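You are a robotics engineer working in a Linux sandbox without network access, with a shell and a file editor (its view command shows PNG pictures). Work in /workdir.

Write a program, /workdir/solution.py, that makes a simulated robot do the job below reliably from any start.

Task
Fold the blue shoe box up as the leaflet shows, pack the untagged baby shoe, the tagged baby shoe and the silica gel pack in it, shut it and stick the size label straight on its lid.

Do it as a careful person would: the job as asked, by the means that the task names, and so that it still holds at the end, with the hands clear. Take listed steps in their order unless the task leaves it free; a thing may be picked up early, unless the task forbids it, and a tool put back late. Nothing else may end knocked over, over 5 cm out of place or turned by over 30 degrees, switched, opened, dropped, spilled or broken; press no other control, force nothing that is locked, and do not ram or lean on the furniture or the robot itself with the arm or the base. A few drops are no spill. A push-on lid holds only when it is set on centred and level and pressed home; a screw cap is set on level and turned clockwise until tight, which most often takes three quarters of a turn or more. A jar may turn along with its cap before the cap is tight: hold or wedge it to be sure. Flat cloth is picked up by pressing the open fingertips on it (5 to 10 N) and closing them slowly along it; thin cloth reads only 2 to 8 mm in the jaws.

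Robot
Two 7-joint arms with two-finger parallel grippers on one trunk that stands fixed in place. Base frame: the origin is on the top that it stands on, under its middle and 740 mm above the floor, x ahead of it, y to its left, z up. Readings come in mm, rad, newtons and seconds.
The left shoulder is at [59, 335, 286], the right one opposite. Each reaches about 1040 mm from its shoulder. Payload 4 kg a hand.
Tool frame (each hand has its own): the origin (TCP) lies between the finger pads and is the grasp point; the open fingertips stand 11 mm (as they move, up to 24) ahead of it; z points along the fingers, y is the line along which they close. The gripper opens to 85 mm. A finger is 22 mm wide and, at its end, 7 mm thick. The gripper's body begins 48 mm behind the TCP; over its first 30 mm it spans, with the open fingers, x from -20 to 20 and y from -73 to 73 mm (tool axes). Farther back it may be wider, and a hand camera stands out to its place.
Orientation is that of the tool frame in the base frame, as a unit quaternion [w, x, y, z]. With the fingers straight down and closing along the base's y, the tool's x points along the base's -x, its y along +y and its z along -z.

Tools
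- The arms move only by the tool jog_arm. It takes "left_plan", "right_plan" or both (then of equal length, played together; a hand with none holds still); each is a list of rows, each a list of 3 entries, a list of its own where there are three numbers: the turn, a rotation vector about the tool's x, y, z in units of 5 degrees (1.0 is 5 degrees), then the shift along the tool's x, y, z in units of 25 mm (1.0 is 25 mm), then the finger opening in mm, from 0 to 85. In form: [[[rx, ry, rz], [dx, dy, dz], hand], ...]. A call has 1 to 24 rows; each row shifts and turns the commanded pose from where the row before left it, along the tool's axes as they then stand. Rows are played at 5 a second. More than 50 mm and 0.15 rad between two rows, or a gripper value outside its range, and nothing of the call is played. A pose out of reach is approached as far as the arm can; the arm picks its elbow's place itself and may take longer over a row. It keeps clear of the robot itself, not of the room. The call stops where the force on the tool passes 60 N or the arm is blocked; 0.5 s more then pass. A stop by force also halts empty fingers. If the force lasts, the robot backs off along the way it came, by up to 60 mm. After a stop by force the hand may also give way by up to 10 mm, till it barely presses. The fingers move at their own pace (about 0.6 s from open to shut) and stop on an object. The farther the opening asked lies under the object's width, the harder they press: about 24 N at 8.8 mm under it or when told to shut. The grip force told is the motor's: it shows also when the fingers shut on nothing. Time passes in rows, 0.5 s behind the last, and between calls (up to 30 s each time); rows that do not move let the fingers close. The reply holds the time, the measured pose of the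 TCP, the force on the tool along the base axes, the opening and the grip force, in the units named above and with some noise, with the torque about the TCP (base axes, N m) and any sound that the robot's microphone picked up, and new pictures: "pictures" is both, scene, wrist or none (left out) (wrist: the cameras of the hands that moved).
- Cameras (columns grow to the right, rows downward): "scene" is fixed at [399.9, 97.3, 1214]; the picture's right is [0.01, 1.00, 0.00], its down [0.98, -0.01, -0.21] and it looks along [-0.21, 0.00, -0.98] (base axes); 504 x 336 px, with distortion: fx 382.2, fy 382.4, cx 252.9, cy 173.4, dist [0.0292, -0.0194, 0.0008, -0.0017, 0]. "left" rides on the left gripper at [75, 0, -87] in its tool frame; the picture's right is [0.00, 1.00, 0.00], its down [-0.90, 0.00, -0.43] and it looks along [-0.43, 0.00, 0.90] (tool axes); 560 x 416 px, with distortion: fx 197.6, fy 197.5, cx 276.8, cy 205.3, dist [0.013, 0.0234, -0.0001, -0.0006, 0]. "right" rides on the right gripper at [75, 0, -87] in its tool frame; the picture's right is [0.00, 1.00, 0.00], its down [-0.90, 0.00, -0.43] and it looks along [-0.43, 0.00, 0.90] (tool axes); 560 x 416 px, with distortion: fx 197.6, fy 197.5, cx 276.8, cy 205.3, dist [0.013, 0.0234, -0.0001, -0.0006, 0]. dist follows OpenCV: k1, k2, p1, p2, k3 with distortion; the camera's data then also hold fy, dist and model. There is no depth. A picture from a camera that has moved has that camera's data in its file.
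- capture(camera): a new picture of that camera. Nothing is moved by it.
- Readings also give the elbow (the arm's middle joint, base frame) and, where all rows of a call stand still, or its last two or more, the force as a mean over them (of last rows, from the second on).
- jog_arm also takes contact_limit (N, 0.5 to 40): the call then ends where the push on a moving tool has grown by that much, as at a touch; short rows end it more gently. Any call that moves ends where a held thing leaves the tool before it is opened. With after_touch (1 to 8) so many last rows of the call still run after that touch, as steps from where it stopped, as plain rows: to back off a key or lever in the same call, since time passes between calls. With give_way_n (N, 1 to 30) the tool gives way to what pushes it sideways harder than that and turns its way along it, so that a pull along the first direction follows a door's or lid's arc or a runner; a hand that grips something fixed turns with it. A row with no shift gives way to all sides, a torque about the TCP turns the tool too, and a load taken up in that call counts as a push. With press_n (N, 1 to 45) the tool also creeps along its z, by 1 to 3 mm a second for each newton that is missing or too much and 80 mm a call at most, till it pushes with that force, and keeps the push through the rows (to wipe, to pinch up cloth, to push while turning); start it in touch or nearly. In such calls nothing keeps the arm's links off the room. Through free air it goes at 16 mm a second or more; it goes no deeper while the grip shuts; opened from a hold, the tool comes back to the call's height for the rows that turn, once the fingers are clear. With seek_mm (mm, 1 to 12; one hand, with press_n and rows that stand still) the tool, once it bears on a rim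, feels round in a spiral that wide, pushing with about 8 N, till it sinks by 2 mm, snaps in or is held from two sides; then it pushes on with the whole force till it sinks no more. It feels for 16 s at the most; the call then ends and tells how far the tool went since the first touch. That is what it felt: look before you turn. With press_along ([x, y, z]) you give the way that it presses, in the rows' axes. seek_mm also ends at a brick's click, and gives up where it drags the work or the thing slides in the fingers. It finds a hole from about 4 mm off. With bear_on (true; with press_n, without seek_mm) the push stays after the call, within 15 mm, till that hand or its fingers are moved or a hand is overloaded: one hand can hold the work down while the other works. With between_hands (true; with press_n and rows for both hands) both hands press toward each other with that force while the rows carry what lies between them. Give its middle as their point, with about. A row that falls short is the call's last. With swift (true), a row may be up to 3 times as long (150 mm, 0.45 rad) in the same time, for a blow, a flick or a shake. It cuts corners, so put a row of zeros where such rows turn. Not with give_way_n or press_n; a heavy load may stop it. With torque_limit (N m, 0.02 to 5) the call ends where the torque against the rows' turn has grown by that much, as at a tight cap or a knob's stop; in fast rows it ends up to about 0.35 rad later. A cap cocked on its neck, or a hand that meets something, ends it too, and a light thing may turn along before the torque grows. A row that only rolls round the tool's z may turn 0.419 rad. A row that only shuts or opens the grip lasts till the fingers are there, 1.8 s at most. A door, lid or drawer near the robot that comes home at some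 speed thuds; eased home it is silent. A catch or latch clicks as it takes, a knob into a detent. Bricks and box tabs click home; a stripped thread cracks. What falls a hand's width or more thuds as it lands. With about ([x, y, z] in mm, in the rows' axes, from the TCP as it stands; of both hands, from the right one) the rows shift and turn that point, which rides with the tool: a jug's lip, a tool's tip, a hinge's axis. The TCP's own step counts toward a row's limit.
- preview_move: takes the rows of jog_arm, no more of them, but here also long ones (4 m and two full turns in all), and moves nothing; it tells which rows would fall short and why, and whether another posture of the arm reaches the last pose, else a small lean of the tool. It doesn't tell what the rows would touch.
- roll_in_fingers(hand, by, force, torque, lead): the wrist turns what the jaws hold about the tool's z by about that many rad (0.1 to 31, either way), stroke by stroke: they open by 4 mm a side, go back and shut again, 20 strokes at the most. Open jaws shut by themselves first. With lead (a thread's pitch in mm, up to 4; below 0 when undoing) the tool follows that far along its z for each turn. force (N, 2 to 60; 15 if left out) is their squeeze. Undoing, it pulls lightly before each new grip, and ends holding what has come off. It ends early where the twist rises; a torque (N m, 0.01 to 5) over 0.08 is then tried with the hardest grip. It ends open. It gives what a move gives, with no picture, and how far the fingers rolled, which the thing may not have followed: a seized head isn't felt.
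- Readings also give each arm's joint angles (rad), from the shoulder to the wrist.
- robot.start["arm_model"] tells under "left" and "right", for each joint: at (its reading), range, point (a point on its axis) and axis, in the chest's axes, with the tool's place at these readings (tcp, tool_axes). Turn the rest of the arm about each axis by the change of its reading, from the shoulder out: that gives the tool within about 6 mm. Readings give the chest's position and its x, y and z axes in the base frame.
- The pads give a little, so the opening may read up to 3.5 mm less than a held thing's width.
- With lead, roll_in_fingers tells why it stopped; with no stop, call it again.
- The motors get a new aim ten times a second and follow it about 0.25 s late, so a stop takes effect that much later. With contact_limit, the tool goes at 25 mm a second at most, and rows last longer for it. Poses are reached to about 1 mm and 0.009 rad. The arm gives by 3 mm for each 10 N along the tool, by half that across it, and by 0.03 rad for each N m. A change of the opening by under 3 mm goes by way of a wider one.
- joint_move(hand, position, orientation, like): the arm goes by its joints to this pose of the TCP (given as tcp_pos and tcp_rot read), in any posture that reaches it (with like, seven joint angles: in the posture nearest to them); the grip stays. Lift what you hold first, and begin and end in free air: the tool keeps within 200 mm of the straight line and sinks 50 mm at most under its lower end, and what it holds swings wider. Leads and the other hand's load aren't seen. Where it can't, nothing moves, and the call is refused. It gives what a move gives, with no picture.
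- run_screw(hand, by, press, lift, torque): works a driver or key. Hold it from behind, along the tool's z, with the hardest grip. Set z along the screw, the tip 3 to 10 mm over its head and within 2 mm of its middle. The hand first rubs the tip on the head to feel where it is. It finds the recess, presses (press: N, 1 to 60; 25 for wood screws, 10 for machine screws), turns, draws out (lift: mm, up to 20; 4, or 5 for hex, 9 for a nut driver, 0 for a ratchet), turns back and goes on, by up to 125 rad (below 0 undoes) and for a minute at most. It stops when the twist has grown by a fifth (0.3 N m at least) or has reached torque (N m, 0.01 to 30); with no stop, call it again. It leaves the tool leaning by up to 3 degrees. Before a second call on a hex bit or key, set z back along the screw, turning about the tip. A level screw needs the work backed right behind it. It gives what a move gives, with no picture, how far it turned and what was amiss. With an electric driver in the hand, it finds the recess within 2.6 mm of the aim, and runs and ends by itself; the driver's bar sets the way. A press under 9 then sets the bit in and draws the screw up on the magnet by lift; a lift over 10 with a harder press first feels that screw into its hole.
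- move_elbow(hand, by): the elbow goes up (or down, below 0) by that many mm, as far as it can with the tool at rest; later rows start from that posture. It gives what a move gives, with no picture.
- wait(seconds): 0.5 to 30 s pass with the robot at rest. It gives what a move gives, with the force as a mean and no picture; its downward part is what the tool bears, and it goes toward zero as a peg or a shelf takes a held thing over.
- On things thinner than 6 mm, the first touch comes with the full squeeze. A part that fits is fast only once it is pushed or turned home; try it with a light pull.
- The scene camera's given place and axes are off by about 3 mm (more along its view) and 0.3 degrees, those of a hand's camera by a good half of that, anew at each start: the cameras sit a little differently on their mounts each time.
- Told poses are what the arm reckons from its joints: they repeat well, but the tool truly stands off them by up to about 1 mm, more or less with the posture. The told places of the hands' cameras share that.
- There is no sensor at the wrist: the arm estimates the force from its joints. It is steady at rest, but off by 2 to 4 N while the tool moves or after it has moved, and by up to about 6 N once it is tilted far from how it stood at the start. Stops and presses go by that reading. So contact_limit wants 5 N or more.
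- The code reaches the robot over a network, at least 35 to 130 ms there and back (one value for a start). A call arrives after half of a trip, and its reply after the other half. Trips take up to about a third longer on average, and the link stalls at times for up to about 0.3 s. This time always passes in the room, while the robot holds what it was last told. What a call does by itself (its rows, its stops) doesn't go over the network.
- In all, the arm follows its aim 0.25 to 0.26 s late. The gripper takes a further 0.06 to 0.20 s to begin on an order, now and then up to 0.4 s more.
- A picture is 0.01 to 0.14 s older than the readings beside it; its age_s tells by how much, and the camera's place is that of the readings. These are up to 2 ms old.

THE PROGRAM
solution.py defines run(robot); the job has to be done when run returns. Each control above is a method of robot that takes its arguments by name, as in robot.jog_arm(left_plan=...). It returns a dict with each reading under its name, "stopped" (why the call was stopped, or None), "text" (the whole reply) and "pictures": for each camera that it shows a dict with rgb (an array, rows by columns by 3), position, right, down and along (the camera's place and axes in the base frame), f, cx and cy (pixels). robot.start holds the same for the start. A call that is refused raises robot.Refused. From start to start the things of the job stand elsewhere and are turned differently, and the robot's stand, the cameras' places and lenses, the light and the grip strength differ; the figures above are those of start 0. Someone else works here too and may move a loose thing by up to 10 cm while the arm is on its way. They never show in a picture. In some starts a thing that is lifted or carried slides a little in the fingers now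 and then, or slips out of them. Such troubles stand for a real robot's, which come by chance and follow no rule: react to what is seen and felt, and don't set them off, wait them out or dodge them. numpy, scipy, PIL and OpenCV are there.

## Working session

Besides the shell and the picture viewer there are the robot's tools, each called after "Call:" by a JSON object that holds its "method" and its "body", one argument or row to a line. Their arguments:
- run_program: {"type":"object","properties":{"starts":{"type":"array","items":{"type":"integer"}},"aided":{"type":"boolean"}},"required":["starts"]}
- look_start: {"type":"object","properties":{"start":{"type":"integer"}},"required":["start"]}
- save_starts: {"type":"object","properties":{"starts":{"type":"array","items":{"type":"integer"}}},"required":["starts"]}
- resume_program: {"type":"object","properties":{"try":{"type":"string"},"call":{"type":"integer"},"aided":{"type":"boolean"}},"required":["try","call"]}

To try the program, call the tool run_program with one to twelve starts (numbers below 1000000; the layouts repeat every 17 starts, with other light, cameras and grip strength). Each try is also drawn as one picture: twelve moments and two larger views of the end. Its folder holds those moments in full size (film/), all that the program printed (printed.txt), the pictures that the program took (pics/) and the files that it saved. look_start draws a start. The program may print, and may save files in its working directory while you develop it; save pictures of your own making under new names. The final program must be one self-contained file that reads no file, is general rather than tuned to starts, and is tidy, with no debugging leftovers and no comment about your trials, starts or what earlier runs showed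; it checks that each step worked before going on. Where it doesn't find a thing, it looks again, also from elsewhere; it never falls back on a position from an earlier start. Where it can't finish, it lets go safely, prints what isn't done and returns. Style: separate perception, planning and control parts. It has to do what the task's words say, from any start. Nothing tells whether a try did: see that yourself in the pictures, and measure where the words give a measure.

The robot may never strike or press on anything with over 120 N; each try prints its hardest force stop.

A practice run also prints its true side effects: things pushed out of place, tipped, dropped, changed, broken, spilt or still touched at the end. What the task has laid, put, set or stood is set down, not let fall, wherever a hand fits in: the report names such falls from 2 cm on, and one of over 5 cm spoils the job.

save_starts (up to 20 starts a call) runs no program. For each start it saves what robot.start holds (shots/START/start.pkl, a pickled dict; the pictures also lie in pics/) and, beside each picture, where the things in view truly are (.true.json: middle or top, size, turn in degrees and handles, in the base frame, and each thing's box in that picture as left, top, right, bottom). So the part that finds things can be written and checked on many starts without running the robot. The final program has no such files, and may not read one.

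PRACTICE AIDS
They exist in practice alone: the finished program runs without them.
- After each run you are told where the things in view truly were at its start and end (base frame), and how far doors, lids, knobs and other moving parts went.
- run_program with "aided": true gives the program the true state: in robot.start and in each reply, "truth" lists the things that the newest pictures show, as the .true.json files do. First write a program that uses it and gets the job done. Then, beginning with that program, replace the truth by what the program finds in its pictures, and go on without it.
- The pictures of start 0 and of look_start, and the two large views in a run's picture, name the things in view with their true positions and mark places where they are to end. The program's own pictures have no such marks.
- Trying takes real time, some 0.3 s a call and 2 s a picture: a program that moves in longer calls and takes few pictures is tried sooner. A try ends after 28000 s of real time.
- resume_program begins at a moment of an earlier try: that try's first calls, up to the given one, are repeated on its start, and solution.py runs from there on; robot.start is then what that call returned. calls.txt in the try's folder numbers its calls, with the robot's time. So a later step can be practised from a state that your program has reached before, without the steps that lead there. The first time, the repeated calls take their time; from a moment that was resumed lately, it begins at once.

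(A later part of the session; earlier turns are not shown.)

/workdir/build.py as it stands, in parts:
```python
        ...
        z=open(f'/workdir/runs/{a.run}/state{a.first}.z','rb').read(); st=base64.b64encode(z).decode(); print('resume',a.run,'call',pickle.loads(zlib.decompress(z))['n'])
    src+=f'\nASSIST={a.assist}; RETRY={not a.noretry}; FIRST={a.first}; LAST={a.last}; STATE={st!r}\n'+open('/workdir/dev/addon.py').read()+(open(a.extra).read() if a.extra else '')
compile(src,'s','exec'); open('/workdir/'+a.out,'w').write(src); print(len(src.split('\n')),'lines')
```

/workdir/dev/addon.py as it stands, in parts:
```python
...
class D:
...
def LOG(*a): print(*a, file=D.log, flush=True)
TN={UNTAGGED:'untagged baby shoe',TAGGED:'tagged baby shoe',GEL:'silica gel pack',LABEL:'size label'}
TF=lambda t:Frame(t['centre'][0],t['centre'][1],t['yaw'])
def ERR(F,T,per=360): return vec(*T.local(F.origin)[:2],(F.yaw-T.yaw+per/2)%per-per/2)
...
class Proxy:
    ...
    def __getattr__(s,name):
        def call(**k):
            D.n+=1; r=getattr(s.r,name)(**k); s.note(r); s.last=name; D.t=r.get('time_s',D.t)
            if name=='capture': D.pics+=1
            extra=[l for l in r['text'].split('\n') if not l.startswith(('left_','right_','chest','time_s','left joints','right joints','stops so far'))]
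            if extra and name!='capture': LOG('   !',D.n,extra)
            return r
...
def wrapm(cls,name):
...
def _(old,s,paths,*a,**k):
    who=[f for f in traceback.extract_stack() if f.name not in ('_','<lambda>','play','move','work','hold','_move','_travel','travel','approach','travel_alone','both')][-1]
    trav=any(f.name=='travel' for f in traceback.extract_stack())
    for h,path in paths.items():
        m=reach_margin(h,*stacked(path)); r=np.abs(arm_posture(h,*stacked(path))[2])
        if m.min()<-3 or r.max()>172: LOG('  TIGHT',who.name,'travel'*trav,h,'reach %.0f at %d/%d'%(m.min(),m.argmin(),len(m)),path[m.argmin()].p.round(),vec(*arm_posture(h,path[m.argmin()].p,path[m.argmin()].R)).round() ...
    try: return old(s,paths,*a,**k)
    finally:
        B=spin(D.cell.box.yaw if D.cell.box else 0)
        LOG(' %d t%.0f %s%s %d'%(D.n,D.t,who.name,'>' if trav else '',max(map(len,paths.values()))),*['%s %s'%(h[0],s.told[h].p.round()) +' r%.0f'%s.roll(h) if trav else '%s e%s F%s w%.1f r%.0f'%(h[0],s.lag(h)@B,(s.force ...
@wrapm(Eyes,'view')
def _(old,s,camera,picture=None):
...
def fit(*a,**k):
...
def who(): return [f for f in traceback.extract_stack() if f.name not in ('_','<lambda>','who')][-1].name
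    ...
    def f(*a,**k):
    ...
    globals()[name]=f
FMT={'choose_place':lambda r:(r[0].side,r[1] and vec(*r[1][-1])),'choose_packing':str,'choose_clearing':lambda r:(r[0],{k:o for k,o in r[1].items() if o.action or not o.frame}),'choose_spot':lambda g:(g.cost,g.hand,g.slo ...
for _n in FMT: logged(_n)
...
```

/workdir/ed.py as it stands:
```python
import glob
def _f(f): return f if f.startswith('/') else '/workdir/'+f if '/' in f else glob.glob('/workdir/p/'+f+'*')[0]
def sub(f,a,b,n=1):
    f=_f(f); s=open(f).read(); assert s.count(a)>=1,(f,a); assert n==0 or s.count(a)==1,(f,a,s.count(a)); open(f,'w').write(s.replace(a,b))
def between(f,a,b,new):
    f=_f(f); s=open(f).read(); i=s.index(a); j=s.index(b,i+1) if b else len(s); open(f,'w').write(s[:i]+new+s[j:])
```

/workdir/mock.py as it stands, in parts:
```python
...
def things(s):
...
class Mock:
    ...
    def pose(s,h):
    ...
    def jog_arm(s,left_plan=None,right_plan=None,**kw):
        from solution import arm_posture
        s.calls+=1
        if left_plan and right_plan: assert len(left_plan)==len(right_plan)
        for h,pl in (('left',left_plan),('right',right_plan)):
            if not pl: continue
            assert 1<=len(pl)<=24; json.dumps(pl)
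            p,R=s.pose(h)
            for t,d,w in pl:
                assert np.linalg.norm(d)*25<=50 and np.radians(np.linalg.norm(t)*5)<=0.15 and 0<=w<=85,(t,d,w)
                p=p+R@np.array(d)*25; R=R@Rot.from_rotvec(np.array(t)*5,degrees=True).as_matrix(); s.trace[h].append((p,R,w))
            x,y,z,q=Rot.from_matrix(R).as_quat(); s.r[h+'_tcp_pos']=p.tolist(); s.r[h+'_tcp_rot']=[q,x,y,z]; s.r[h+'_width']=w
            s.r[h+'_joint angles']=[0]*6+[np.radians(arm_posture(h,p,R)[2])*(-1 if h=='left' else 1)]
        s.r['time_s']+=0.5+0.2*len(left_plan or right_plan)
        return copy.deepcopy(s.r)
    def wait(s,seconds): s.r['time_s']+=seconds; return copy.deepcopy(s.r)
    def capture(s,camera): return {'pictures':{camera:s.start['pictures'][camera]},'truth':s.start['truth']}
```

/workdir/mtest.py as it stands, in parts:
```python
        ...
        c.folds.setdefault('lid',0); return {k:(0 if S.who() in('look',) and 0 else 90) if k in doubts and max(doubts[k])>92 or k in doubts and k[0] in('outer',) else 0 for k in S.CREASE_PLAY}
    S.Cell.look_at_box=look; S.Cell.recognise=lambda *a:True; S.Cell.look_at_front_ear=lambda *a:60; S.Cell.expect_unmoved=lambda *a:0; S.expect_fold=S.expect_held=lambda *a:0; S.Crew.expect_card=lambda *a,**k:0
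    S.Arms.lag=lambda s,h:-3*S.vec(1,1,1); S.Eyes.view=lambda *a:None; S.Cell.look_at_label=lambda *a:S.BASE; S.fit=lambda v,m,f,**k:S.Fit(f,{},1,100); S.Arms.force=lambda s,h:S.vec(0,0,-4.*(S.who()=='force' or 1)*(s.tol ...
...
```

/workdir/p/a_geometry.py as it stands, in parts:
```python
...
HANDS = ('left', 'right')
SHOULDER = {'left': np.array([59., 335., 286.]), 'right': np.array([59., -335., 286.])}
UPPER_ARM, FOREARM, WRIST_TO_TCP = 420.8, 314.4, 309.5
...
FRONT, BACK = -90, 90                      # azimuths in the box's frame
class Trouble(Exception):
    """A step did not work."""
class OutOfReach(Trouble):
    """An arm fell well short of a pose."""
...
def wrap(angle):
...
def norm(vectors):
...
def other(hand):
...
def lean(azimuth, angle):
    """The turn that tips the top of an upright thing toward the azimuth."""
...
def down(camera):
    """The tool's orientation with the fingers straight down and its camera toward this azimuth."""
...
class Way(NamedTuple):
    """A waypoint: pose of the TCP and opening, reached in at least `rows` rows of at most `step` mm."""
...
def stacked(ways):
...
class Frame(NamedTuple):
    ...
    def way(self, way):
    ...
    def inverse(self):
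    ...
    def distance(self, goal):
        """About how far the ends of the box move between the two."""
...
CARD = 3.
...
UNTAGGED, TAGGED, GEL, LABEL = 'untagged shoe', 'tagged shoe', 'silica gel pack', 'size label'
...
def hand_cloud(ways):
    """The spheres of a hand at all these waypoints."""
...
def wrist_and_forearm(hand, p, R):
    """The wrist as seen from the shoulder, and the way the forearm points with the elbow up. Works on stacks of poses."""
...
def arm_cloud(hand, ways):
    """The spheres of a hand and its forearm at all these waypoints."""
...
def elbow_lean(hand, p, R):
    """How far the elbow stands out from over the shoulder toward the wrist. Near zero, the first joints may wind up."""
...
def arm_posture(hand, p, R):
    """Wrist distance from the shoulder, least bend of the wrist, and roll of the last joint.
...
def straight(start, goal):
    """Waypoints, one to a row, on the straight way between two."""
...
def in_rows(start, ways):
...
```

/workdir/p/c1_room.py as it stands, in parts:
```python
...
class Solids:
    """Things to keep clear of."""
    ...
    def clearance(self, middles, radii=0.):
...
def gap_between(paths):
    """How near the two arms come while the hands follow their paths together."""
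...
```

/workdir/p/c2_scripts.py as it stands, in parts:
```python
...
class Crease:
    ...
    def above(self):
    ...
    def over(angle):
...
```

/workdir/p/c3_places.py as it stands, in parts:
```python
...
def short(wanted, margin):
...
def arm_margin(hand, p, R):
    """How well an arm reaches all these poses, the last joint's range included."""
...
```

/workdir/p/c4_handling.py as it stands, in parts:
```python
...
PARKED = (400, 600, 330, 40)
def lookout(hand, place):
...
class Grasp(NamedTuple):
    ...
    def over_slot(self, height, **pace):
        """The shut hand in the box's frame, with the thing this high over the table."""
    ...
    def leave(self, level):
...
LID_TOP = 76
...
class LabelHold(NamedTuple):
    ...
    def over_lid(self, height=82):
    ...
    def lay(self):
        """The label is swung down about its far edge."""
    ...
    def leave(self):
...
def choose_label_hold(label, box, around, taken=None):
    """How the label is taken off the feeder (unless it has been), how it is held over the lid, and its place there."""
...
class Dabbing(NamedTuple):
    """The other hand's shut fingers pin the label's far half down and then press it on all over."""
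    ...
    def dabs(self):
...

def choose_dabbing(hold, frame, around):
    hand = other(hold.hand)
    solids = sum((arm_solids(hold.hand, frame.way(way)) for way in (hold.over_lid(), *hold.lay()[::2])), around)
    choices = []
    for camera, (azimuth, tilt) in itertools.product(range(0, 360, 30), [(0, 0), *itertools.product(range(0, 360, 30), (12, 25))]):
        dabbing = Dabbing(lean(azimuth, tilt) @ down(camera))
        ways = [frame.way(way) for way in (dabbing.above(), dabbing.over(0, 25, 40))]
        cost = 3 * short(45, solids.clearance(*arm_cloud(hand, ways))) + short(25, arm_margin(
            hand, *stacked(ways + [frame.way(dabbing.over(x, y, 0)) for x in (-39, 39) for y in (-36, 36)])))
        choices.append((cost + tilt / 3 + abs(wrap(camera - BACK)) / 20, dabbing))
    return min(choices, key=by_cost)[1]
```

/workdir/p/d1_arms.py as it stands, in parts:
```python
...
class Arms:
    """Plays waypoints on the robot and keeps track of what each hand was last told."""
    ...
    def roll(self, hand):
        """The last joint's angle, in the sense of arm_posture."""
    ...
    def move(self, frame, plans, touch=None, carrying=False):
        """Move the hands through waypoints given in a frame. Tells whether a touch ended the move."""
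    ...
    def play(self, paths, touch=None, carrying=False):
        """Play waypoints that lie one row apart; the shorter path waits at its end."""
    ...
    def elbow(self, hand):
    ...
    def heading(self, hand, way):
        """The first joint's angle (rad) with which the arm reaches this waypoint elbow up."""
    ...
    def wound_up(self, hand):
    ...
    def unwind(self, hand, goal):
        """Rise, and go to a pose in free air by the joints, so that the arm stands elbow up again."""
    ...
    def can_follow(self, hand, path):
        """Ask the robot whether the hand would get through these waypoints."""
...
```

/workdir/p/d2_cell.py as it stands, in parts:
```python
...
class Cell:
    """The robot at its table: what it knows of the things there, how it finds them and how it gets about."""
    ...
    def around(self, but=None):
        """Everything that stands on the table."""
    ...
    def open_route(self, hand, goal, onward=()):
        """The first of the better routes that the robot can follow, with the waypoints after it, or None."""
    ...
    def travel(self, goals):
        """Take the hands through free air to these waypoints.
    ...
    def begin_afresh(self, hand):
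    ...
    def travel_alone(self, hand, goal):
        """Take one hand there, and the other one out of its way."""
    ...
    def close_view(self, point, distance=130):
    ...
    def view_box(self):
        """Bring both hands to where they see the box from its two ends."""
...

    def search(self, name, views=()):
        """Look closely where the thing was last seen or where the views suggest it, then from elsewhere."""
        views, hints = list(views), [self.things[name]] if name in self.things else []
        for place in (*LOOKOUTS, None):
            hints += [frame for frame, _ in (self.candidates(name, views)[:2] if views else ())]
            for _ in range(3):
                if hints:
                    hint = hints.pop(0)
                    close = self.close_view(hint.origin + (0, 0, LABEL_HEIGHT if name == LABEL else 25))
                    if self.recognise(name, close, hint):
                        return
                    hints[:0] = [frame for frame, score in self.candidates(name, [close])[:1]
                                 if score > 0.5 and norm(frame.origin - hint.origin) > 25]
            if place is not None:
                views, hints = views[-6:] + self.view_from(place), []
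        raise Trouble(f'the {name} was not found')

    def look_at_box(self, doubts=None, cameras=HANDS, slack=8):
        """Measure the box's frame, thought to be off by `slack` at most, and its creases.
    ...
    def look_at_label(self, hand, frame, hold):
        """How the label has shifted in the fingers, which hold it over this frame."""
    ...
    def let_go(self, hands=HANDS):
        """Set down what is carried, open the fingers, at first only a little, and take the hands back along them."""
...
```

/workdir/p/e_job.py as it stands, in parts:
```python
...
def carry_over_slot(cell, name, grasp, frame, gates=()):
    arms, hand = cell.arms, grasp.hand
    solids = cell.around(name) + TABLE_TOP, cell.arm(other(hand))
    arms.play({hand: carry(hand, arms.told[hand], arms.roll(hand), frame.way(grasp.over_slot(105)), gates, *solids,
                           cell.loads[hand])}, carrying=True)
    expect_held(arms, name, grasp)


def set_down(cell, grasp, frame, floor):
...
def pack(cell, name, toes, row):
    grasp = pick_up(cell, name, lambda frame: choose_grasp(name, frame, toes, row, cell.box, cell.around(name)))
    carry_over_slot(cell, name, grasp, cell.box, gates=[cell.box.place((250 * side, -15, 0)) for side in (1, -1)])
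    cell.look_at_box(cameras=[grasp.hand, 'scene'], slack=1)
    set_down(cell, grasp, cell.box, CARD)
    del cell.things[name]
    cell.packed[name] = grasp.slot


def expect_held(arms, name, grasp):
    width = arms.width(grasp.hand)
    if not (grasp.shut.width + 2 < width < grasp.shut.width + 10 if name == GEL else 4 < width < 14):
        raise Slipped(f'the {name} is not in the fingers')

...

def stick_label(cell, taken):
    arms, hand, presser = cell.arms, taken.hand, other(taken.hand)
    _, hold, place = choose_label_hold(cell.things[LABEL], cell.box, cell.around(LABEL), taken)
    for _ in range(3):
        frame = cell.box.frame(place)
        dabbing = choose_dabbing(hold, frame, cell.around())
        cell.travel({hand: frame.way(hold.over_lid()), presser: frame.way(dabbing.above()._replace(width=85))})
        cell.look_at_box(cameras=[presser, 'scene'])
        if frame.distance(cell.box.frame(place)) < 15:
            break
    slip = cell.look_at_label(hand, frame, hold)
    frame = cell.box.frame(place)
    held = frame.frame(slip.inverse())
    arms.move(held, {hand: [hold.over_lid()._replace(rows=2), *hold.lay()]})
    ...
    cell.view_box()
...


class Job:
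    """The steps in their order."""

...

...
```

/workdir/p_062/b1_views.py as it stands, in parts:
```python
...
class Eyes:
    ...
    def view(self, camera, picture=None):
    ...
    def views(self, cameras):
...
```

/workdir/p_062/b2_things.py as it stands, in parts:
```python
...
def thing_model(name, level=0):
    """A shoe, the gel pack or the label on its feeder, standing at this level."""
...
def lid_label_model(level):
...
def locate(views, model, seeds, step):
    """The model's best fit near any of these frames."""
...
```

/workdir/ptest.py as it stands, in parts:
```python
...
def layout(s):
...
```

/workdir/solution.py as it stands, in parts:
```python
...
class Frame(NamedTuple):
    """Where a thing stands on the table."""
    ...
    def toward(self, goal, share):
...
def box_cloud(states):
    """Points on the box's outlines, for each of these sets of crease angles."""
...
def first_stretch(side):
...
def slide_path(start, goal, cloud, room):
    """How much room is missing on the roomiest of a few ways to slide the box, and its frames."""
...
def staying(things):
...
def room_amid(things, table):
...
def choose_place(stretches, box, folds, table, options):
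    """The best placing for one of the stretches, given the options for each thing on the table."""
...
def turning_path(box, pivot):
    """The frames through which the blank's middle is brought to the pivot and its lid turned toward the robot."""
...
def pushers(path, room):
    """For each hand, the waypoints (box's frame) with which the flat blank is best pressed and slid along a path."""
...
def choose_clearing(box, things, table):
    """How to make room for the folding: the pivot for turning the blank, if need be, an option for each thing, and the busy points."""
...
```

```bash
cd /workdir; grep -H "TROUBLE" runs/0[56]*/log.txt | cut -c1-200 | sed 's/runs.//; s/.log.txt:  TROUBLE//' | tail -60; cat p/b2*
```

```text
056_start16 Trouble('the flat box could not be slid into reach') ['place_blank']
056_start9 Trouble('the flat box could not be slid into reach') ['place_blank']
057_start0 Trouble("the back wall's ear is not between the fingers") ['fold_back_wall', 'expect_card']
057_start16 Trouble('the size label was not found') ['find', 'survey', 'search']
057_start9 Trouble('the edge of a panel could not be lifted') ['fold_front_wall', 'lift_edge']
058_start9 Trouble('a pose was out of reach') ['label', 'stick_label', 'travel', '<lambda>', '_', 'play']
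059_start14 Trouble('the flat box could not be slid into reach') ['place_blank']
059_start8 Trouble('a pose was out of reach') ['find', 'survey', 'search', 'close_view', 'travel_alone', 'travel', '<lambda>', '_', 'play']
060_start19 Trouble('the tabs of a side wall did not click home') ['first_side', 'fold_side', 'latch_side_wall']
060_start20 Slipped('the thing slipped out of the fingers') ['pack', 'move', '<lambda>', '_', 'play']
060_start21 Slipped('the silica gel pack is not in the fingers') ['pack', 'expect_held']
060_start22 Trouble('a hand was blocked') ['first_side', 'fold_side', 'latch_side_wall', 'move', 'move', '<lambda>', '_', 'play']
060_start23 Trouble('the lid did not stay folded') ['shut', 'shut_lid', 'expect_fold']
060_start24 Trouble('the tabs of a side wall did not click home') ['first_side', 'fold_side', 'latch_side_wall']
060_start25 OutOfReach('a pose was out of reach') ['label', 'stick_label', 'travel', '_travel', '<lambda>', '_', 'play']
060_start27 Trouble("the back wall's ear is not between the fingers") ['fold_back_wall', 'expect_card']
060_start27 Trouble("the back wall's ear is not between the fingers") ['fold_back_wall', 'expect_card']
060_start27 Trouble('a hand was blocked') ['first_side', 'fold_side', 'latch_side_wall', 'move', 'move', '<lambda>', '_', 'play']
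060_start28 Trouble('the side panel did not stay folded') ['raise_side_wall', 'expect_fold']
060_start28 Trouble('the edge of a panel could not be lifted') ['raise_side_wall', 'lift_edge']
060_start28 Trouble('the edge of a panel could not be lifted') ['first_side', 'fold_side', 'with_retries', 'raise_side_wall', 'lift_edge']
060_start30 Trouble('the inner wall jammed') ['first_side', 'fold_side', 'latch_side_wall']
061_start22 Trouble('the size label was not found') ['find', 'survey', 'search']
061_start23 Trouble('the lid did not stay folded') ['shut', 'shut_lid', 'expect_fold']
061_start24 Trouble('the label did not come off the feeder') ['peel_label']
061_start25 Trouble('the lid did not stay folded') ['shut', 'shut_lid', 'expect_fold']
061_start27 Trouble("the lid's flap is not between the fingers") ['fold_flap', 'expect_card']
061_start27 Trouble("the lid's flap is not between the fingers") ['fold_flap', 'expect_card']
061_start27 Trouble("the lid's flap is not between the fingers") ['shut', 'with_retries', 'fold_flap', 'expect_card']
061_start28 Trouble('the silica gel pack is no longer where it was') ['pack', '<lambda>', '_', 'expect_unmoved']
061_start28 Refused('it found no way there; nothing moved') ['label', 'stick_label', 'travel', 'unwind', 'call', 'call', '_answer']
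061_start30 Trouble('the tagged shoe is no longer where it was') ['pack', '<lambda>', '_', 'expect_unmoved']
061_start30 Slipped('the thing slipped out of the fingers') ['pack', '<lambda>', '_', 'play']
061_start30 Trouble('the lid did not stay folded') ['shut', 'shut_lid', 'expect_fold']
061_start34 Slipped('the untagged shoe is not in the fingers') ['pack', 'expect_held']
061_start37 Trouble('the inner wall jammed') ['first_side', 'fold_side', 'latch_side_wall']
061_start43 Trouble('the tabs of a side wall did not click home') ['first_side', 'fold_side', 'latch_side_wall']
061_start49 Refused('it found no way there; nothing moved') ['label', 'stick_label', 'travel', 'unwind', 'call', 'call', '_answer']
062_start18 Trouble('the edge of a panel could not be lifted') ['fold_front_wall', 'lift_edge']
062_start18 Trouble('the edge of a panel could not be lifted') ['fold_front_wall', 'lift_edge']
062_start18 Trouble('the edge of a panel could not be lifted') ['long_walls', 'with_retries', 'fold_front_wall', 'lift_edge']
062_start22 Slipped('the thing slipped out of the fingers') ['pack', 'carry_over_slot', '<lambda>', '_', 'play']
062_start27 OutOfReach('a pose was out of reach of the right hand') ['pack', 'set_down', 'move', '<lambda>', '_', 'play']
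062_start27 Trouble('the tagged shoe was not found') ['pack', 'pick_up', 'come_to', 'search']
062_start27 Trouble('the tagged shoe was not found') ['pack', 'pick_up', 'come_to', 'search']
062_start27 Trouble('the tagged shoe was not found') ['pack', 'pick_up', 'come_to', 'search']
062_start27 Trouble('the tagged shoe was not found') ['<lambda>', 'pack', 'with_retries', 'pack', 'pick_up', 'come_to', 'search']
062_start28 OutOfReach('a pose was out of reach of the left hand') ['place_blank', 'push_blank', 'move', '<lambda>', '_', 'play']
062_start28 OutOfReach('a pose was out of reach of the left hand') ['place_blank', 'push_blank', 'move', '<lambda>', '_', 'play']
062_start28 OutOfReach('a pose was out of reach of the left hand') ['place', 'with_retries', 'place_blank', 'push_blank', 'move', '<lambda>', '_', 'play']
062_start29 Trouble('the fingers met something on their way to the tagged shoe') ['pack', 'pick_up']
062_start30 Slipped('the thing slipped out of the fingers') ['pack', 'carry_over_slot', '<lambda>', '_', 'play']
062_start30 Slipped('the thing slipped out of the fingers') ['pack', 'carry_over_slot', '<lambda>', '_', 'play']
062_start30 Slipped('the thing slipped out of the fingers') ['pack', 'carry_over_slot', '<lambda>', '_', 'play']
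062_start30 OutOfReach('a pose was out of reach of the right hand') ['label', 'stick_label', 'travel', '_travel', '<lambda>', '_', 'play']
062_start31 OutOfReach('a pose was out of reach of the left hand') ['turn_blank', 'push_blank', 'move', '<lambda>', '_', 'play']
062_start31 Blocked('a hand was blocked') ['turn_blank', 'push_blank', 'move', '<lambda>', '_', 'play']
062_start31 OutOfReach('a pose was out of reach of the left hand') ['place', 'make_room', 'with_retries', 'turn_blank', 'push_blank', 'move', '<lambda>', '_', 'play']
062_start37 Slipped('the untagged shoe is not in the fingers') ['pack', 'pick_up', 'expect_held']
062_start37 OutOfReach('a pose was out of reach of the right hand') ['label', 'stick_label', 'travel', '_travel', '<lambda>', '_', 'play']

# ======================================================================================
# Perception: the things of the job
# ======================================================================================

def box_model(folds, loose=None):
    """The box with these crease angles; `loose` tells how far some of them may be off."""
    def parts(details):
        angles = {**folds, **details}
        under, over = panel_outlines(angles, 0), panel_outlines(angles, CARD)
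        return [('card', [np.vstack([under[name], over[name]]) for name in PANELS])]

    return Model(parts, {name: (folds.get(name, 0), spread) for name, spread in (loose or {}).items()})


def mirrored(*points):
    return vec(*((s * x, y, z) for x, y, z in points for s in (1, -1)))


SHOE_FRONT = mirrored((6, 67, 4), (15, 64, 5), (22, 57, 4), (27, 44, 3), (28, 26, 2), (25, 3, 4), (9, 56, 29), (21, 46, 25),
                      (24, 14, 39), (25, 0, 41), (14, 15, 49))
SHOE_BACK = mirrored((25, 9, 3), (23, -31, 2), (21, -49, 2), (10, -59, 4), (18, -3, 50), (20, -13, 48), (20, -38, 45),
                     (15, -49, 51), (8, -54, 54))
SHOE_OPENING = mirrored((7, -9, 56), (13, -15, 51), (14, -31, 44), (12, -43, 49), (6, -48, 54))
SHOE_LEATHER = mirrored((0, 55, 29), (10, 50, 30), (20, 35, 28), (22, 20, 32), (10, 4, 50), (20, 4, 42), (22, -20, 35))
SHOE_TAG = vec(*itertools.product(range(-10, 11, 5), range(14, 39, 6), (52,)))


def thing_model(name, level=0):
    """A shoe, the gel pack or the label on its feeder, standing at this level."""
    if name == GEL:
        parts = [('pale', [np.vstack([brick((-20, 20), (-12, 12), (2, 23)), brick((-17, 17), (-15, 15), (2, 23))])])]
    elif name == LABEL:
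        parts = [('white', [brick((-51, 51), (-46, 46), (LABEL_HEIGHT,))]),
                 ('grey', [brick((-57, 57), (46, 95), (LABEL_HEIGHT,))])]
    else:
        parts = [('shoe', [SHOE_FRONT, SHOE_BACK]), ('dark', [SHOE_OPENING])]
    return Model(lambda _: [(colour, [piece + (0, 0, level) for piece in pieces]) for colour, pieces in parts])


def lid_label_model(level):
    return Model(lambda _: [('white', [brick((-51, 51), (-46, 46), (level,))])])


def held_label_model(fingertips, slope, grip):
    """The label hanging at about this slope from the fingertips, which pinch it `grip` inside its edge."""
    def parts(details):
        flat = Frame(details['x'], details['y'], details['yaw']).place(brick((-51, 51), (-46, 46), (0,))) + (0, 46 - grip, 0)
        return [('white', [fingertips + flat @ lean(BACK, details['slope']).T])]

    return Model(parts, {'x': (0, 8), 'y': (0, 6), 'yaw': (0, 10), 'slope': (slope, 10)})


def mean_share(views, points, colour):
    """Which share of these points has the colour; one half where no view shows them."""
    shares = [share for share in (view.share(points, colour) for view in views) if share is not None]
    return np.mean(shares) if shares else 0.5


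def locate(views, model, seeds, step):
    """The model's best fit near any of these frames."""
    return max((fit(views, model, frame, slack=12) for frame in align(views, model, seeds, step)),
               key=lambda found: found.quality * found.support)


def turned_round(places, step, turn=360):
    return [Frame(x, y, yaw) for x, y in places for yaw in range(0, turn, step)]


def find_blank(views):
    fits = [locate(views, box_model({}), [seed.frame(Frame(0, -55, 0)) for seed in turned_round([middle], 15)], 24)
            for middle in patches(views, 'card', CARD, (25000, 200000), 3)[:2]]
    return max((found for found in fits if found.quality > 0.45), key=lambda found: found.support, default=None)


def score_thing(name, found, views):
    """How surely, from 0 to 1, a fit is this thing."""
    if name == GEL:
        ring = vec(*((36 * cos(angle), 32 * sin(angle), 0) for angle in range(0, 360, 15)))
        free = max(view.share(found.frame.place(ring), 'pale') is not None
                   and 1 - view.share(found.frame.place(ring), 'pale') for view in views)
        return found.quality * min(1, found.support / 25) * min(1, free / 0.6)
    outline = min(1, found.quality / 0.65) * min(1, found.support / 40)
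    if name == LABEL:
        feeder_top = vec(*itertools.product(range(-45, 46, 15), (58, 70, 82), (LABEL_HEIGHT,)))
        return outline * min(1, mean_share(views, found.frame.place(feeder_top), 'grey') / 0.7)
    tag = mean_share(views, found.frame.place(SHOE_TAG), 'white')
    leather = mean_share(views, found.frame.place(SHOE_LEATHER), 'orange')
    return outline * min(1, 0.2 + leather / 0.15) * np.interp(tag, (0.15, 0.65), (0.4, 1) if name == TAGGED else (1, 0.25))


def find_thing(name, views, hints=()):
    """Fits that may be this thing, with their scores, the likeliest first. Hints are frames worth trying."""
    if name == GEL:
        seeds, step = [turned_round([middle], 30, 180) for middle in patches(views, 'white', 20, (300, 4000), 2)[:8]], 6
    elif name == LABEL:
        seeds, step = [turned_round([middle], 15) for middle in patches(views, 'white', LABEL_HEIGHT, (2500, 16000))[:5]], 12
    else:
        shifts = list(itertools.product((-30, 0, 30), repeat=2))
        seeds, step = [turned_round(middle + vec(*shifts), 30) for middle in patches(views, 'orange', 30, (400, 24000), 3)[:4]], 10
    fits = [locate(views, thing_model(name), group, step) for group in seeds + [[hint] for hint in hints]]
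    return sorted(((found, score_thing(name, found, views)) for found in fits), key=lambda entry: -entry[1] * entry[0].quality ** 0.1)


def likeliest_fold(views, frame, folds, crease, angles):
    """That one of the angles at which the crease makes the box look most like the views."""
    def agreement(angle):
        pieces = box_model({**folds, crease: angle}).placed(frame)[0][1]
        return sum(view.agreement(pieces, 'card') for view in views) - 3 * abs(angle - folds.get(crease, 0))

    return max(angles, key=agreement)


def front_ear_fold(view, frame, side):
    """A front ear's angle. Its cut edges show their grain even where it stands before other card."""
    grain = cv2.GaussianBlur(np.abs(view.light - cv2.GaussianBlur(view.light, (0, 0), 2)), (0, 0), 1.2)

    def evidence(angles):
        corners = frame.place(panel_outlines({'front': angles[0], ('front ear', side): angles[1]})['front ear', side])
        pixels = view.project(np.vstack([np.linspace(corners[4], corners[3], 12)[2:], np.linspace(corners[3], corners[2], 9)]))
        return (np.minimum(view.sample(grain, pixels), 0.2) * view.sees(pixels)).mean()

    return max(itertools.product(range(74, 97, 2), range(-15, 104, 4)), key=evidence)[1]


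def thing_shape(name, frame):
    """Convex pieces that cover a thing generously."""
    return [frame.place(brick(*zip(-vec(*size) / 2 - 10, vec(*size) / 2 + 10)) + middle) for middle, size in thing_blocks(name)]


class TableMap:
    """Where the table top is, and what stands on it besides the known things."""
    LAYERS = ((0, 40), (40, 90), (90, 150), (150, 210), (210, 285))

    def __init__(self, views, known):
        seen, card = from_above(views, 'card', 0)
        blank = card > 0.5 * seen
        views = [view.without(known) for view in views]
        seen, wood = from_above(views, 'wood', 0)
        bare = ndimage.binary_opening(wood > 0.5 * seen, np.ones((5, 5)))
        labels, _ = ndimage.label(ndimage.binary_dilation(bare | blank, iterations=10))
        sizes = np.bincount(labels[bare], minlength=1)
        i, j = np.nonzero(bare & (sizes[np.minimum(labels, len(sizes) - 1)] > 0.2 * sizes.max()))
        if len(i) < 100:
            raise Trouble('the table was not seen')
        self.edges = ConvexHull(np.column_stack([GRID_X[i], GRID_Y[j]])).equations
        cells = np.stack(np.broadcast_arrays(GRID_X[:, None], GRID_Y), -1)
        solid = (seen > 0) & (self.inside(cells) > 15)
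        self.gaps = []
        for low, _ in self.LAYERS:
            solid = ndimage.binary_opening(solid & (from_above(views, 'wood', low)[1] == 0), np.ones((7, 7)))
            self.gaps.append(ndimage.distance_transform_edt(~solid) * CELL if solid.any() else np.full(solid.shape, 1e3))

    def inside(self, points):
        """How far the points lie inside the table's edge."""
        return -(points[..., :2] @ self.edges[:, :2].T + self.edges[:, 2]).max(-1)

    def to_clutter(self, points):
        i, j = (np.clip(np.round((points[:, axis] - grid[0]) / CELL), 0, len(grid) - 1).astype(int)
                for axis, grid in enumerate((GRID_X, GRID_Y)))
        return np.min([np.hypot(gap[i, j], np.maximum(0, points[:, 2] - high))
                       for gap, (_, high) in zip(self.gaps, self.LAYERS)], 0)
```

```bash
cd /workdir; cat > /tmp/e.py <<'EOF'
import sys; sys.path.insert(0,'/workdir')
from ed import *
between('c4','def choose_dabbing',None,'''def dabbings(hold, frame, around):
    """Ways of dabbing beside the hand that holds the label, the handiest first."""
    hand, holding = other(hold.hand), [frame.way(way) for way in (hold.over_lid(), *hold.lay()[::2])]
    solids = around + Solids(rods=[(middle, middle, radius) for middle, radius in zip(*hand_cloud(holding))])
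    choices = []
    for camera, (azimuth, tilt) in itertools.product(range(0, 360, 30), [(0, 0), *itertools.product(range(0, 360, 30), (12, 25))]):
        dabbing = Dabbing(lean(azimuth, tilt) @ down(camera))
        ways = [frame.way(way) for way in (dabbing.above(), dabbing.over(0, 25, 40))]
        corners = [frame.way(dabbing.over(x, y, 0)) for x in (-39, 39) for y in (-36, 36)]
        gap = min(gap_between({hand: [one], hold.hand: [two]}) for one, two in zip(ways, (holding[0], holding[-1])))
        choices.append((3 * short(45, solids.clearance(*arm_cloud(hand, ways))) + short(60, gap) + tilt / 3
                        + short(25, arm_margin(hand, *stacked(ways + corners))) + short(60, elbow_lean(hand, *stacked(ways)).min()) / 4
                        + abs(wrap(camera - BACK)) / 20, dabbing))
    return [dabbing for _, dabbing in sorted(choices, key=by_cost)]
''')
between('e','def stick_label','class Job','''def come_to_dab(cell, hand, frame, choices, width, down_too):
    """Bring the hand over the label for the first way of dabbing that is open to it."""
    for dabbing in choices[:16]:
        pin = in_rows(dabbing.above(), dabbing.pin()) if down_too else []
        path = cell.open_route(hand, frame.way(dabbing.above()._replace(width=width)), [frame.way(way) for way in pin])
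        if path:
            cell.arms.play({hand: path})
            return dabbing
    raise OutOfReach(hand)


def hold_label_over_lid(cell, hold, place):
    """Returns the ways of dabbing, and how the label is seen to sit in the fingers."""
    hand, presser = hold.hand, other(hold.hand)
    for _ in range(3):
        frame = cell.box.frame(place)
        choices = dabbings(hold, frame, cell.around())
        cell.travel_alone(hand, frame.way(hold.over_lid()))
        dabbing = come_to_dab(cell, presser, frame, choices, 85, False)
        cell.look_at_box(cameras=[presser, 'scene'])
        if frame.distance(cell.box.frame(place)) < 15:
            break
    return [dabbing, *choices], cell.look_at_label(hand, frame, hold)


def stick_label(cell, taken):
    arms, hand, presser = cell.arms, taken.hand, other(taken.hand)
    _, hold, place = choose_label_hold(cell.things[LABEL], cell.box, cell.around(LABEL), taken)
    try:
        choices, slip = hold_label_over_lid(cell, hold, place)
    except OutOfReach:
        for each in (presser, hand):
            cell.begin_afresh(each)
        choices, slip = hold_label_over_lid(cell, hold, place)
    frame = cell.box.frame(place)
    held = frame.frame(slip.inverse())
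    arms.move(held, {hand: [hold.over_lid()._replace(rows=2), *hold.lay()]})
    del cell.loads[hand]
    dabbing = come_to_dab(cell, presser, frame, choices, 0, True)
    arms.move(frame, {presser: [dabbing.above()._replace(rows=3), *dabbing.pin()]})
    arms.move(held, {hand: hold.leave()})
    cell.travel({hand: lookout(hand, PARKED)})
    arms.move(frame, {presser: dabbing.dabs()})
    cell.view_box()
    cell.look_at_box()
    found = fit(cell.eyes.views(HANDS), lid_label_model(LID_TOP), cell.box.frame(place), slack=10)
    if found.quality < 0.5 or abs(wrap(found.frame.yaw - frame.yaw)) > 8:
        raise Trouble('the label is not seen to lie straight on the lid')


''')
sub('e','''    arms, hand = cell.arms, grasp.hand
    arms.move(frame, {hand: [grasp.over_slot(88, step=15)]}, carrying=True)
''','''    arms, hand = cell.arms, grasp.hand
    if not arms.can_follow(hand, in_rows(arms.told[hand], [frame.way(way) for way in (grasp.over_slot(floor), *grasp.leave(floor))])):
        arms.unwind(hand, frame.way(grasp.over_slot(340)))
    arms.move(frame, {hand: [frame_up(grasp), grasp.over_slot(88, step=15)]}, carrying=True)
'''.replace('frame_up(grasp)','grasp.over_slot(105)'))
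sub('e','''    carry_over_slot(cell, name, grasp, cell.box, gates=[cell.box.place((250 * side, -15, 0)) for side in (1, -1)])
    cell.look_at_box(cameras=[grasp.hand, 'scene'], slack=1)
    set_down(cell, grasp, cell.box, CARD)
    del cell.things[name]
''','''    try:
        carry_over_slot(cell, name, grasp, cell.box, gates=[cell.box.place((250 * side, -15, 0)) for side in (1, -1)])
        cell.look_at_box(cameras=[grasp.hand, 'scene'], slack=1)
        set_down(cell, grasp, cell.box, CARD)
    except Slipped:
        if norm((cell.arms.told[grasp.hand].p - cell.box.origin)[:2]) > 110:
            raise
        cell.let_go([grasp.hand])
    cell.expect_packed(name, grasp)
    del cell.things[name]
''')
sub('d2','''    def search(self''','''    def lies_at(self, name, frame, view):
        found = locate([view], thing_model(name, CARD), [frame], 8)
        return found.quality > 0.3 and found.support > 10 and norm(found.frame.origin - frame.origin) < 25

    def expect_packed(self, name, grasp):
        frame = self.box.frame(grasp.slot)
        if not (self.lies_at(name, frame, self.eyes.view(grasp.hand))
                or self.lies_at(name, frame, self.close_view(frame.origin + (0, 0, 25), 200))):
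            raise Trouble(f'the {name} is not seen in the box')

    def search(self''')
# dev
sub('/workdir/dev/addon.py',"""            extra=[l for l in""","""            if name=='preview_move':
                if 'short' in r['text']: LOG('   ?',D.n,r['text'][:170].replace('\\n',' '))
                return r
            extra=[l for l in""")
sub('/workdir/dev/addon.py',"""+' r%.0f'%s.roll(h) if trav""","""+' r%.0f j%.1f/%.1f el%.0f'%(s.roll(h),s.reading[h+'_joint angles'][0]-s.heading(h,s.told[h]),s.reading[h+'_joint angles'][2],norm(s.elbow(h)-model_elbow(h,s.told[h]))) if trav""")
sub('/workdir/dev/addon.py',"""@wrapm(Eyes,'view')""","""def model_elbow(h,w): a,b=wrist_and_forearm(h,w.p,w.R); return SHOULDER[h]+a-b*FOREARM
@wrapm(Arms,'unwind')
def _(old,s,h,g):
    j=np.round(s.reading[h+'_joint angles'],1); old(s,h,g); LOG('  UNWIND',h,who(),j,np.round(s.reading[h+'_joint angles'],1))
@wrapm(Cell,'lies_at')
def _(old,s,name,frame,view):
    ok=old(s,name,frame,view); T=D.T.get(TN[name]); LOG('  PACKED#%d'%(len(D.looks)-1),name,ok,'q%.2f n%d'%(D.fit.quality,D.fit.support),ERR(D.fit.frame,frame),T and ERR(TF(T),frame,180 if name==GEL else 360))
    return ok or bool(T and norm(ERR(TF(T),frame)[:2])<20)
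@wrapm(Eyes,'view')""")
sub('/workdir/dev/addon.py',"'travel_alone','both')","'travel_alone','both','come_to_dab')")
sub('/workdir/dev/addon.py',"trav=any(f.name=='travel' for","trav=any(f.name in('travel','come_to_dab','carry_over_slot') for")
sub('/workdir/dev/addon.py',"'choose_label_hold':str,","'choose_label_hold':lambda r:(r[0][:],r[1][:],r[2].yaw),")
sub('/workdir/mock.py',"""            s.r[h+'_joint angles']=[0]*6+[np.radians(arm_posture(h,p,R)[2])*(-1 if h=='left' else 1)]
""","""            s.settle(h)
""")
sub('/workdir/mock.py',"""    def wait(s""","""    def settle(s,h):
        import solution as S
        p,R=s.pose(h); a,b=S.wrist_and_forearm(h,p,R); s.r[h+'_elbow']=(S.SHOULDER[h]+a-b*S.FOREARM).tolist()
        s.r[h+'_joint angles']=[S.Arms.heading(None,h,S.Way(p,R,0))]+[0]*5+[np.radians(S.arm_posture(h,p,R)[2])*(-1 if h=='left' else 1)]
    def preview_move(s,left_plan=None,right_plan=None):
        pl=left_plan or right_plan; assert 1<=len(pl)<=24; json.dumps(pl)
        assert sum(np.linalg.norm(r[1])*25 for r in pl)<4000
        return {'stopped':None,'text':'all rows are within reach','pictures':{}}
    def joint_move(s,hand,position,orientation,like=None):
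        s.r[hand+'_tcp_pos']=list(position); s.r[hand+'_tcp_rot']=list(orientation); s.settle(hand); return copy.deepcopy(s.r)
    def wait(s""")
sub('/workdir/mtest.py',"S.Cell.expect_unmoved=lambda *a:0;","S.Cell.expect_unmoved=S.Cell.expect_packed=lambda *a:0;")
EOF
python /tmp/e.py; python build.py; grep -h -A3 "preview" runs/009_start7/calls.txt | head -20 | cut -c1-300; grep -h "preview\|would fall" runs/009_start7/printed.txt runs/003_start14/printed.txt | head -10 | cut -c1-400; nproc
```

```text
2781 lines
4 12.4 s preview_move
5 15.4 s jog_arm
6 16.2 s jog_arm
7 19.5 s jog_arm
8 19.6 s preview_move
9 22.4 s jog_arm
10 22.5 s preview_move
11 22.5 s preview_move
12 22.6 s preview_move
13 22.7 s preview_move
14 22.8 s preview_move
15 22.9 s preview_move
right hand would fall short: row 1, 2 (row 1: the arm would meet the other arm; short by 91.0 mm and 0.0 rad; another posture of the arm reaches the last pose)
2
```

```bash
cd /workdir; head -30 runs/009_start7/printed.txt | cut -c1-300; (python mtest.py 13 | grep -v click | cut -c1-200 | tail -32); cat > /tmp/pu.py <<'EOF'
import sys; sys.path.insert(0,"/workdir")
from rp import *
import solution as S, ptest, time
for n in map(int,sys.argv[1:]):
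    B,th,TM=ptest.layout(n); B=S.Frame(*B); th={k:S.Frame(*f) for k,f in th.items()}
    pivot,opts,busy=S.choose_clearing(B,th,TM); th2={k:o.frame for k,o in opts.items() if o.frame}
    room=S.room_amid(th2,TM); box=B
    def show(path):
        P=S.pushers([box]+path,room); ends=[{h:f.way(P[h]['press'][-1]) for h in P} for f in (box,path[-1])]
        print('  ',np.round(box),'->',np.round(path[-1]),*['%s %s t%.0f r%.0f m%.0f'%(h[0],ends[0][h].p[:2].round(),np.degrees(np.arccos(-ends[0][h].R[2,2])),S.arm_posture(h,ends[0][h].p,ends[0][h].R)[2],min(S.arm_margin(h,e[h].p,e[h].R) for e in ends)) for h in P],'gap',[round(S.gap_between({h:[w] for h,w in e.items()})) for e in ends])
    print(n)
    if pivot is not None:
        for _ in range(12):
            if abs(S.wrap(box.yaw-90))<12: break
            path=S.turning_path(box,pivot)[:5]; show(path); box=box.toward(path[-1],0.85)
    st,path,_=S.choose_place([S.first_stretch(s) for s in (1,-1)],box,{},TM,S.staying(th2)); goal=path[-1] if path else box
    for _ in range(12):
        if box.distance(goal)<10: break
        path=S.slide_path(box,goal,S.box_cloud([{}]),room)[1][:6]; show(path); box=box.toward(path[-1],0.85)
EOF
python /tmp/pu.py 11 14 8 1
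```

```text
end
13 robot 507s calls 204 cpu 27s
== 0 find the things call 0 t0
== 1 put the blank in reach call 7 t22
  PLAN choose_place (-1, array([ 415., -150.,   90.])) 3s
  PLAN choose_clearing (None, {}) 3s
  PLAN choose_place (-1, array([ 415., -150.,   90.])) 4s
  PLAN pushers [('left', array([140.  ,  10.  ,  21.14])), ('right', array([-90.  ,  13.75,  23.16]))] 1s
  PLAN pushers [('left', array([140.  ,  10.  ,  21.14])), ('right', array([-140.  ,   10.  ,   21.14]))] 0s
  PLAN pushers [('left', array([140.  ,  10.  ,  21.14])), ('right', array([-140.  ,   10.  ,   21.14]))] 0s
== 2 fold up the front and back walls call 16 t45
== 3 fold the first side wall call 48 t113
== 4 fold the second side wall call 76 t174
  PLAN choose_place (1, []) 0s
== 5 set the box ready for packing call 107 t245
  PLAN choose_place (-1, array([ 310., -250.,  130.])) 2s
  PLAN choose_packing (1, {'untagged shoe': 1, 'tagged shoe': -1, 'silica gel pack': 0}) 1s
== 6 pack the untagged shoe call 114 t261
== 7 pack the tagged shoe call 124 t280
== 8 pack the silica gel pack call 134 t296
== 9 shut the box call 144 t314
== 10 stick the label on call 170 t385
  PLAN choose_label_hold (('left', 0, 45), ('left', 0, 55), 0.0) 0s
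  PLAN choose_label_hold (('left', 0, 45), ('left', 0, 55), 0.0) 0s
== END call 256 t507
  PLAN choose_place (-1, array([ 370., -175.,   90.])) 2s
  PLAN choose_clearing (None, {}) 2s
11
  PLAN choose_place (-1, array([ 370., -175.,   90.])) 2s
  PLAN pushers [('left', array([140. ,  10. ,  21.1])), ('right', array([-140. ,   -1.3,   23.5]))] 0s
   [ 263. -201.   63.] -> [ 334. -184.   81.] l [318. -72.] t0 r31 m223 r [ 201. -326.] t28 r-1 m22 gap [156, 156]
  PLAN pushers [('left', array([140. ,  10. ,  21.1])), ('right', array([-140. ,    3.8,   23.2]))] 0s
   [ 324. -186.   78.] -> [ 370. -175.   90.] l [342. -47.] t0 r42 m223 r [ 292. -323.] t15 r-5 m58 gap [153, 153]
  PLAN pushers [('left', array([140. ,  10. ,  21.1])), ('right', array([-140. ,   10. ,   21.1]))] 0s
   [ 363. -177.   88.] -> [ 370. -175.   90.] l [357. -36.] t0 r49 m224 r [ 349. -316.] t0 r-5 m39 gap [152, 152]
  PLAN choose_place (1, array([355., 175.,  90.])) 12s
  PLAN choose_clearing (array([270., 280.,   0.]), {'tagged shoe': Option(effort=0, frame=None, action=None), 'size label': Option(effort=66.66666666666667, frame=Frame(x=np.float64(185.42751616976344), y=np.float64(-118.31559480312316), yaw=-126.0), action=Nudge(hand='left', azimuth=180, camera=0, tilt=5))}) 12s
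14
  PLAN pushers [('left', array([-140. ,   16.2,   22.1])), ('right', array([140. ,  10. ,  21.1]))] 1s
   [ 238.  221. -119.] -> [ 215.  311. -119.] l [320. 336.] t15 r78 m59 r [179.  94.] t0 r77 m183 gap [134, 60]
  PLAN pushers [('left', array([-140. ,   16.2,   22.1])), ('right', array([ 60. , 200. ,  21.1]))] 1s
   [ 218.  297. -119.] -> [ 239.  335. -151.] l [300. 412.] t15 r73 m61 r [364. 148.] t0 r93 m139 gap [115, 113]
  PLAN pushers [('left', array([-140. ,   10. ,   21.1])), ('right', array([ 60. , 200. ,  21.1]))] 1s
   [ 236.  329. -146.] -> [ 267.  343. -177.] l [358. 399.] t0 r112 m54 r [298. 130.] t0 r61 m187 gap [146, 112]
  PLAN pushers [('left', array([-140. ,   10. ,   21.1])), ('right', array([ 60. , 206.2,  23.2]))] 0s
   [ 262.  341. -172.] -> [294. 338. 158.] l [402. 350.] t0 r95 m91 r [230. 128.] t15 r60 m171 gap [171, 123]
  PLAN pushers [('left', array([30. ,  8.7, 23.5])), ('right', array([-60. , 200. ,  21.1]))] 0s
   [ 289.  339. -198.] -> [316. 323. 133.] l [258. 340.] t28 r4 m28 r [285. 130.] t0 r8 m193 gap [101, 101]
  PLAN pushers [('left', array([140. ,  -1.3,  23.5])), ('right', array([-140. ,   10. ,   21.1]))] 0s
   [ 312.  325. -222.] -> [331. 297. 106.] l [209. 421.] t28 r2 m60 r [408. 224.] t0 r-10 m51 gap [156, 156]
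  PLAN pushers [('left', array([140. ,   3.8,  23.2])), ('right', array([-140. ,   10. ,   21.1]))] 0s
   [ 328.  301. -249.] -> [333. 280.  90.] l [275. 431.] t15 r-1 m63 r [368. 167.] t0 r-38 m121 gap [153, 153]
  PLAN choose_place (1, array([ 355.,  175., -270.])) 10s
  PLAN pushers [('left', array([140. ,   3.8,  23.2])), ('right', array([-140. ,   10. ,   21.1]))] 0s
   [ 332.  283. -267.] -> [ 355.  175. -270.] l [321. 423.] t15 r-7 m101 r [330. 143.] t0 r-57 m161 gap [153, 153]
  PLAN pushers [('left', array([140. ,  10. ,  21.1])), ('right', array([-140. ,   10. ,   21.1]))] 0s
   [ 352.  191. -270.] -> [ 355.  175. -270.] l [340. 331.] t0 r1 m30 r [343.  51.] t0 r-53 m215 gap [152, 152]
  PLAN choose_place (1, array([415., 100.,  90.])) 4s
  PLAN choose_clearing (None, {}) 4s
8
  PLAN choose_place (1, array([415., 100.,  90.])) 4s
  PLAN pushers [('left', array([140. ,  -1.3,  23.5])), ('right', array([-140. ,   10. ,   21.1]))] 1s
   [247. 144.  99.] -> [359. 115.  99.] l [226. 282.] t28 r3 m58 r [259.   4.] t0 r-50 m141 gap [156, 156]
  PLAN pushers [('left', array([90. , 20. , 21.1])), ('right', array([-140. ,   10. ,   21.1]))] 0s
   [342. 119.  99.] -> [415. 100.  90.] l [308. 205.] t0 r37 m30 r [354. -21.] t0 r-38 m178 gap [102, 102]
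  PLAN pushers [('left', array([140. ,  10. ,  21.1])), ('right', array([-140. ,   10. ,   21.1]))] 0s
   [404. 103.  91.] -> [415. 100.  90.] l [391. 243.] t0 r17 m92 r [397. -37.] t0 r-40 m198 gap [152, 152]
  PLAN choose_place (-1, array([ 475., -175.,  120.])) 7s
  PLAN choose_clearing (None, {'tagged shoe': Option(effort=55, frame=None, action=None)}) 7s
1
  PLAN choose_place (-1, array([ 475., -175.,  120.])) 5s
  PLAN pushers [('left', array([140. ,  10. ,  21.1])), ('right', array([-140. ,   10. ,   21.1]))] 1s
   [480. -92. 144.] -> [ 476. -154.  126.] l [361. -18.] t0 r103 m137 r [ 587. -182.] t0 r38 m160 gap [136, 152]
  PLAN pushers [('left', array([140. ,  10. ,  21.1])), ('right', array([-140. ,   10. ,   21.1]))] 0s
   [ 477. -145.  129.] -> [ 475. -175.  120.] l [381. -42.] t0 r88 m168 r [ 557. -260.] t0 r30 m207 gap [152, 152]
```

```bash
cd /workdir; cat > /tmp/e.py <<'EOF'
import sys; sys.path.insert(0,'/workdir')
from ed import *
sub('e','''    if not arms.can_follow(hand, in_rows(arms.told[hand], [frame.way(way) for way in (grasp.over_slot(floor), *grasp.leave(floor))])):
''','''    if arms.wound_up(hand) and not arms.can_follow(hand, straight(arms.told[hand], frame.way(grasp.over_slot(floor)))):
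''')
EOF
python /tmp/e.py; python build.py; (python mtest.py 3 14 | grep -v click | cut -c1-200 | tail -22); grep -c . /tmp/log.txt; grep "j-\?[0-9]" /tmp/log.txt | head -3
```

```text
2781 lines
end
3 robot 519s calls 208 cpu 19s
  TIGHT shut_lid  right reach -10 at 4/8 [ 386. -205.  130.] [622. 113.  -4.] roll 4 at 4
end
14 robot 618s calls 248 cpu 41s
  TIGHT shut_lid  left reach -12 at 3/8 [228. 272. 171.] [243.  39.  38.] roll 41 at 0
  TIGHT shut_lid  left reach -3 at 4/8 [371. 180. 130.] [616. 111.   6.] roll 6 at 4
542
 1 t5 view_from> 24 l [300. 330. 420.] r1 j0.0/0.0 el0 r [ 300. -330.  420.] r-1 j0.0/0.0 el0
 2 t7 view_from> 7 l [330. 560. 330.] r0 j-0.0/0.0 el0 r [ 330. -560.  330.] r-0 j0.0/0.0 el0
 3 t12 view_box> 20 r [134.  96. 241.] r10 j-0.0/0.0 el0 l [289. 375. 241.] r-10 j-0.0/0.0 el0
```

```bash
cd /workdir; cp -r p p_063
```

```text
(no output)
```

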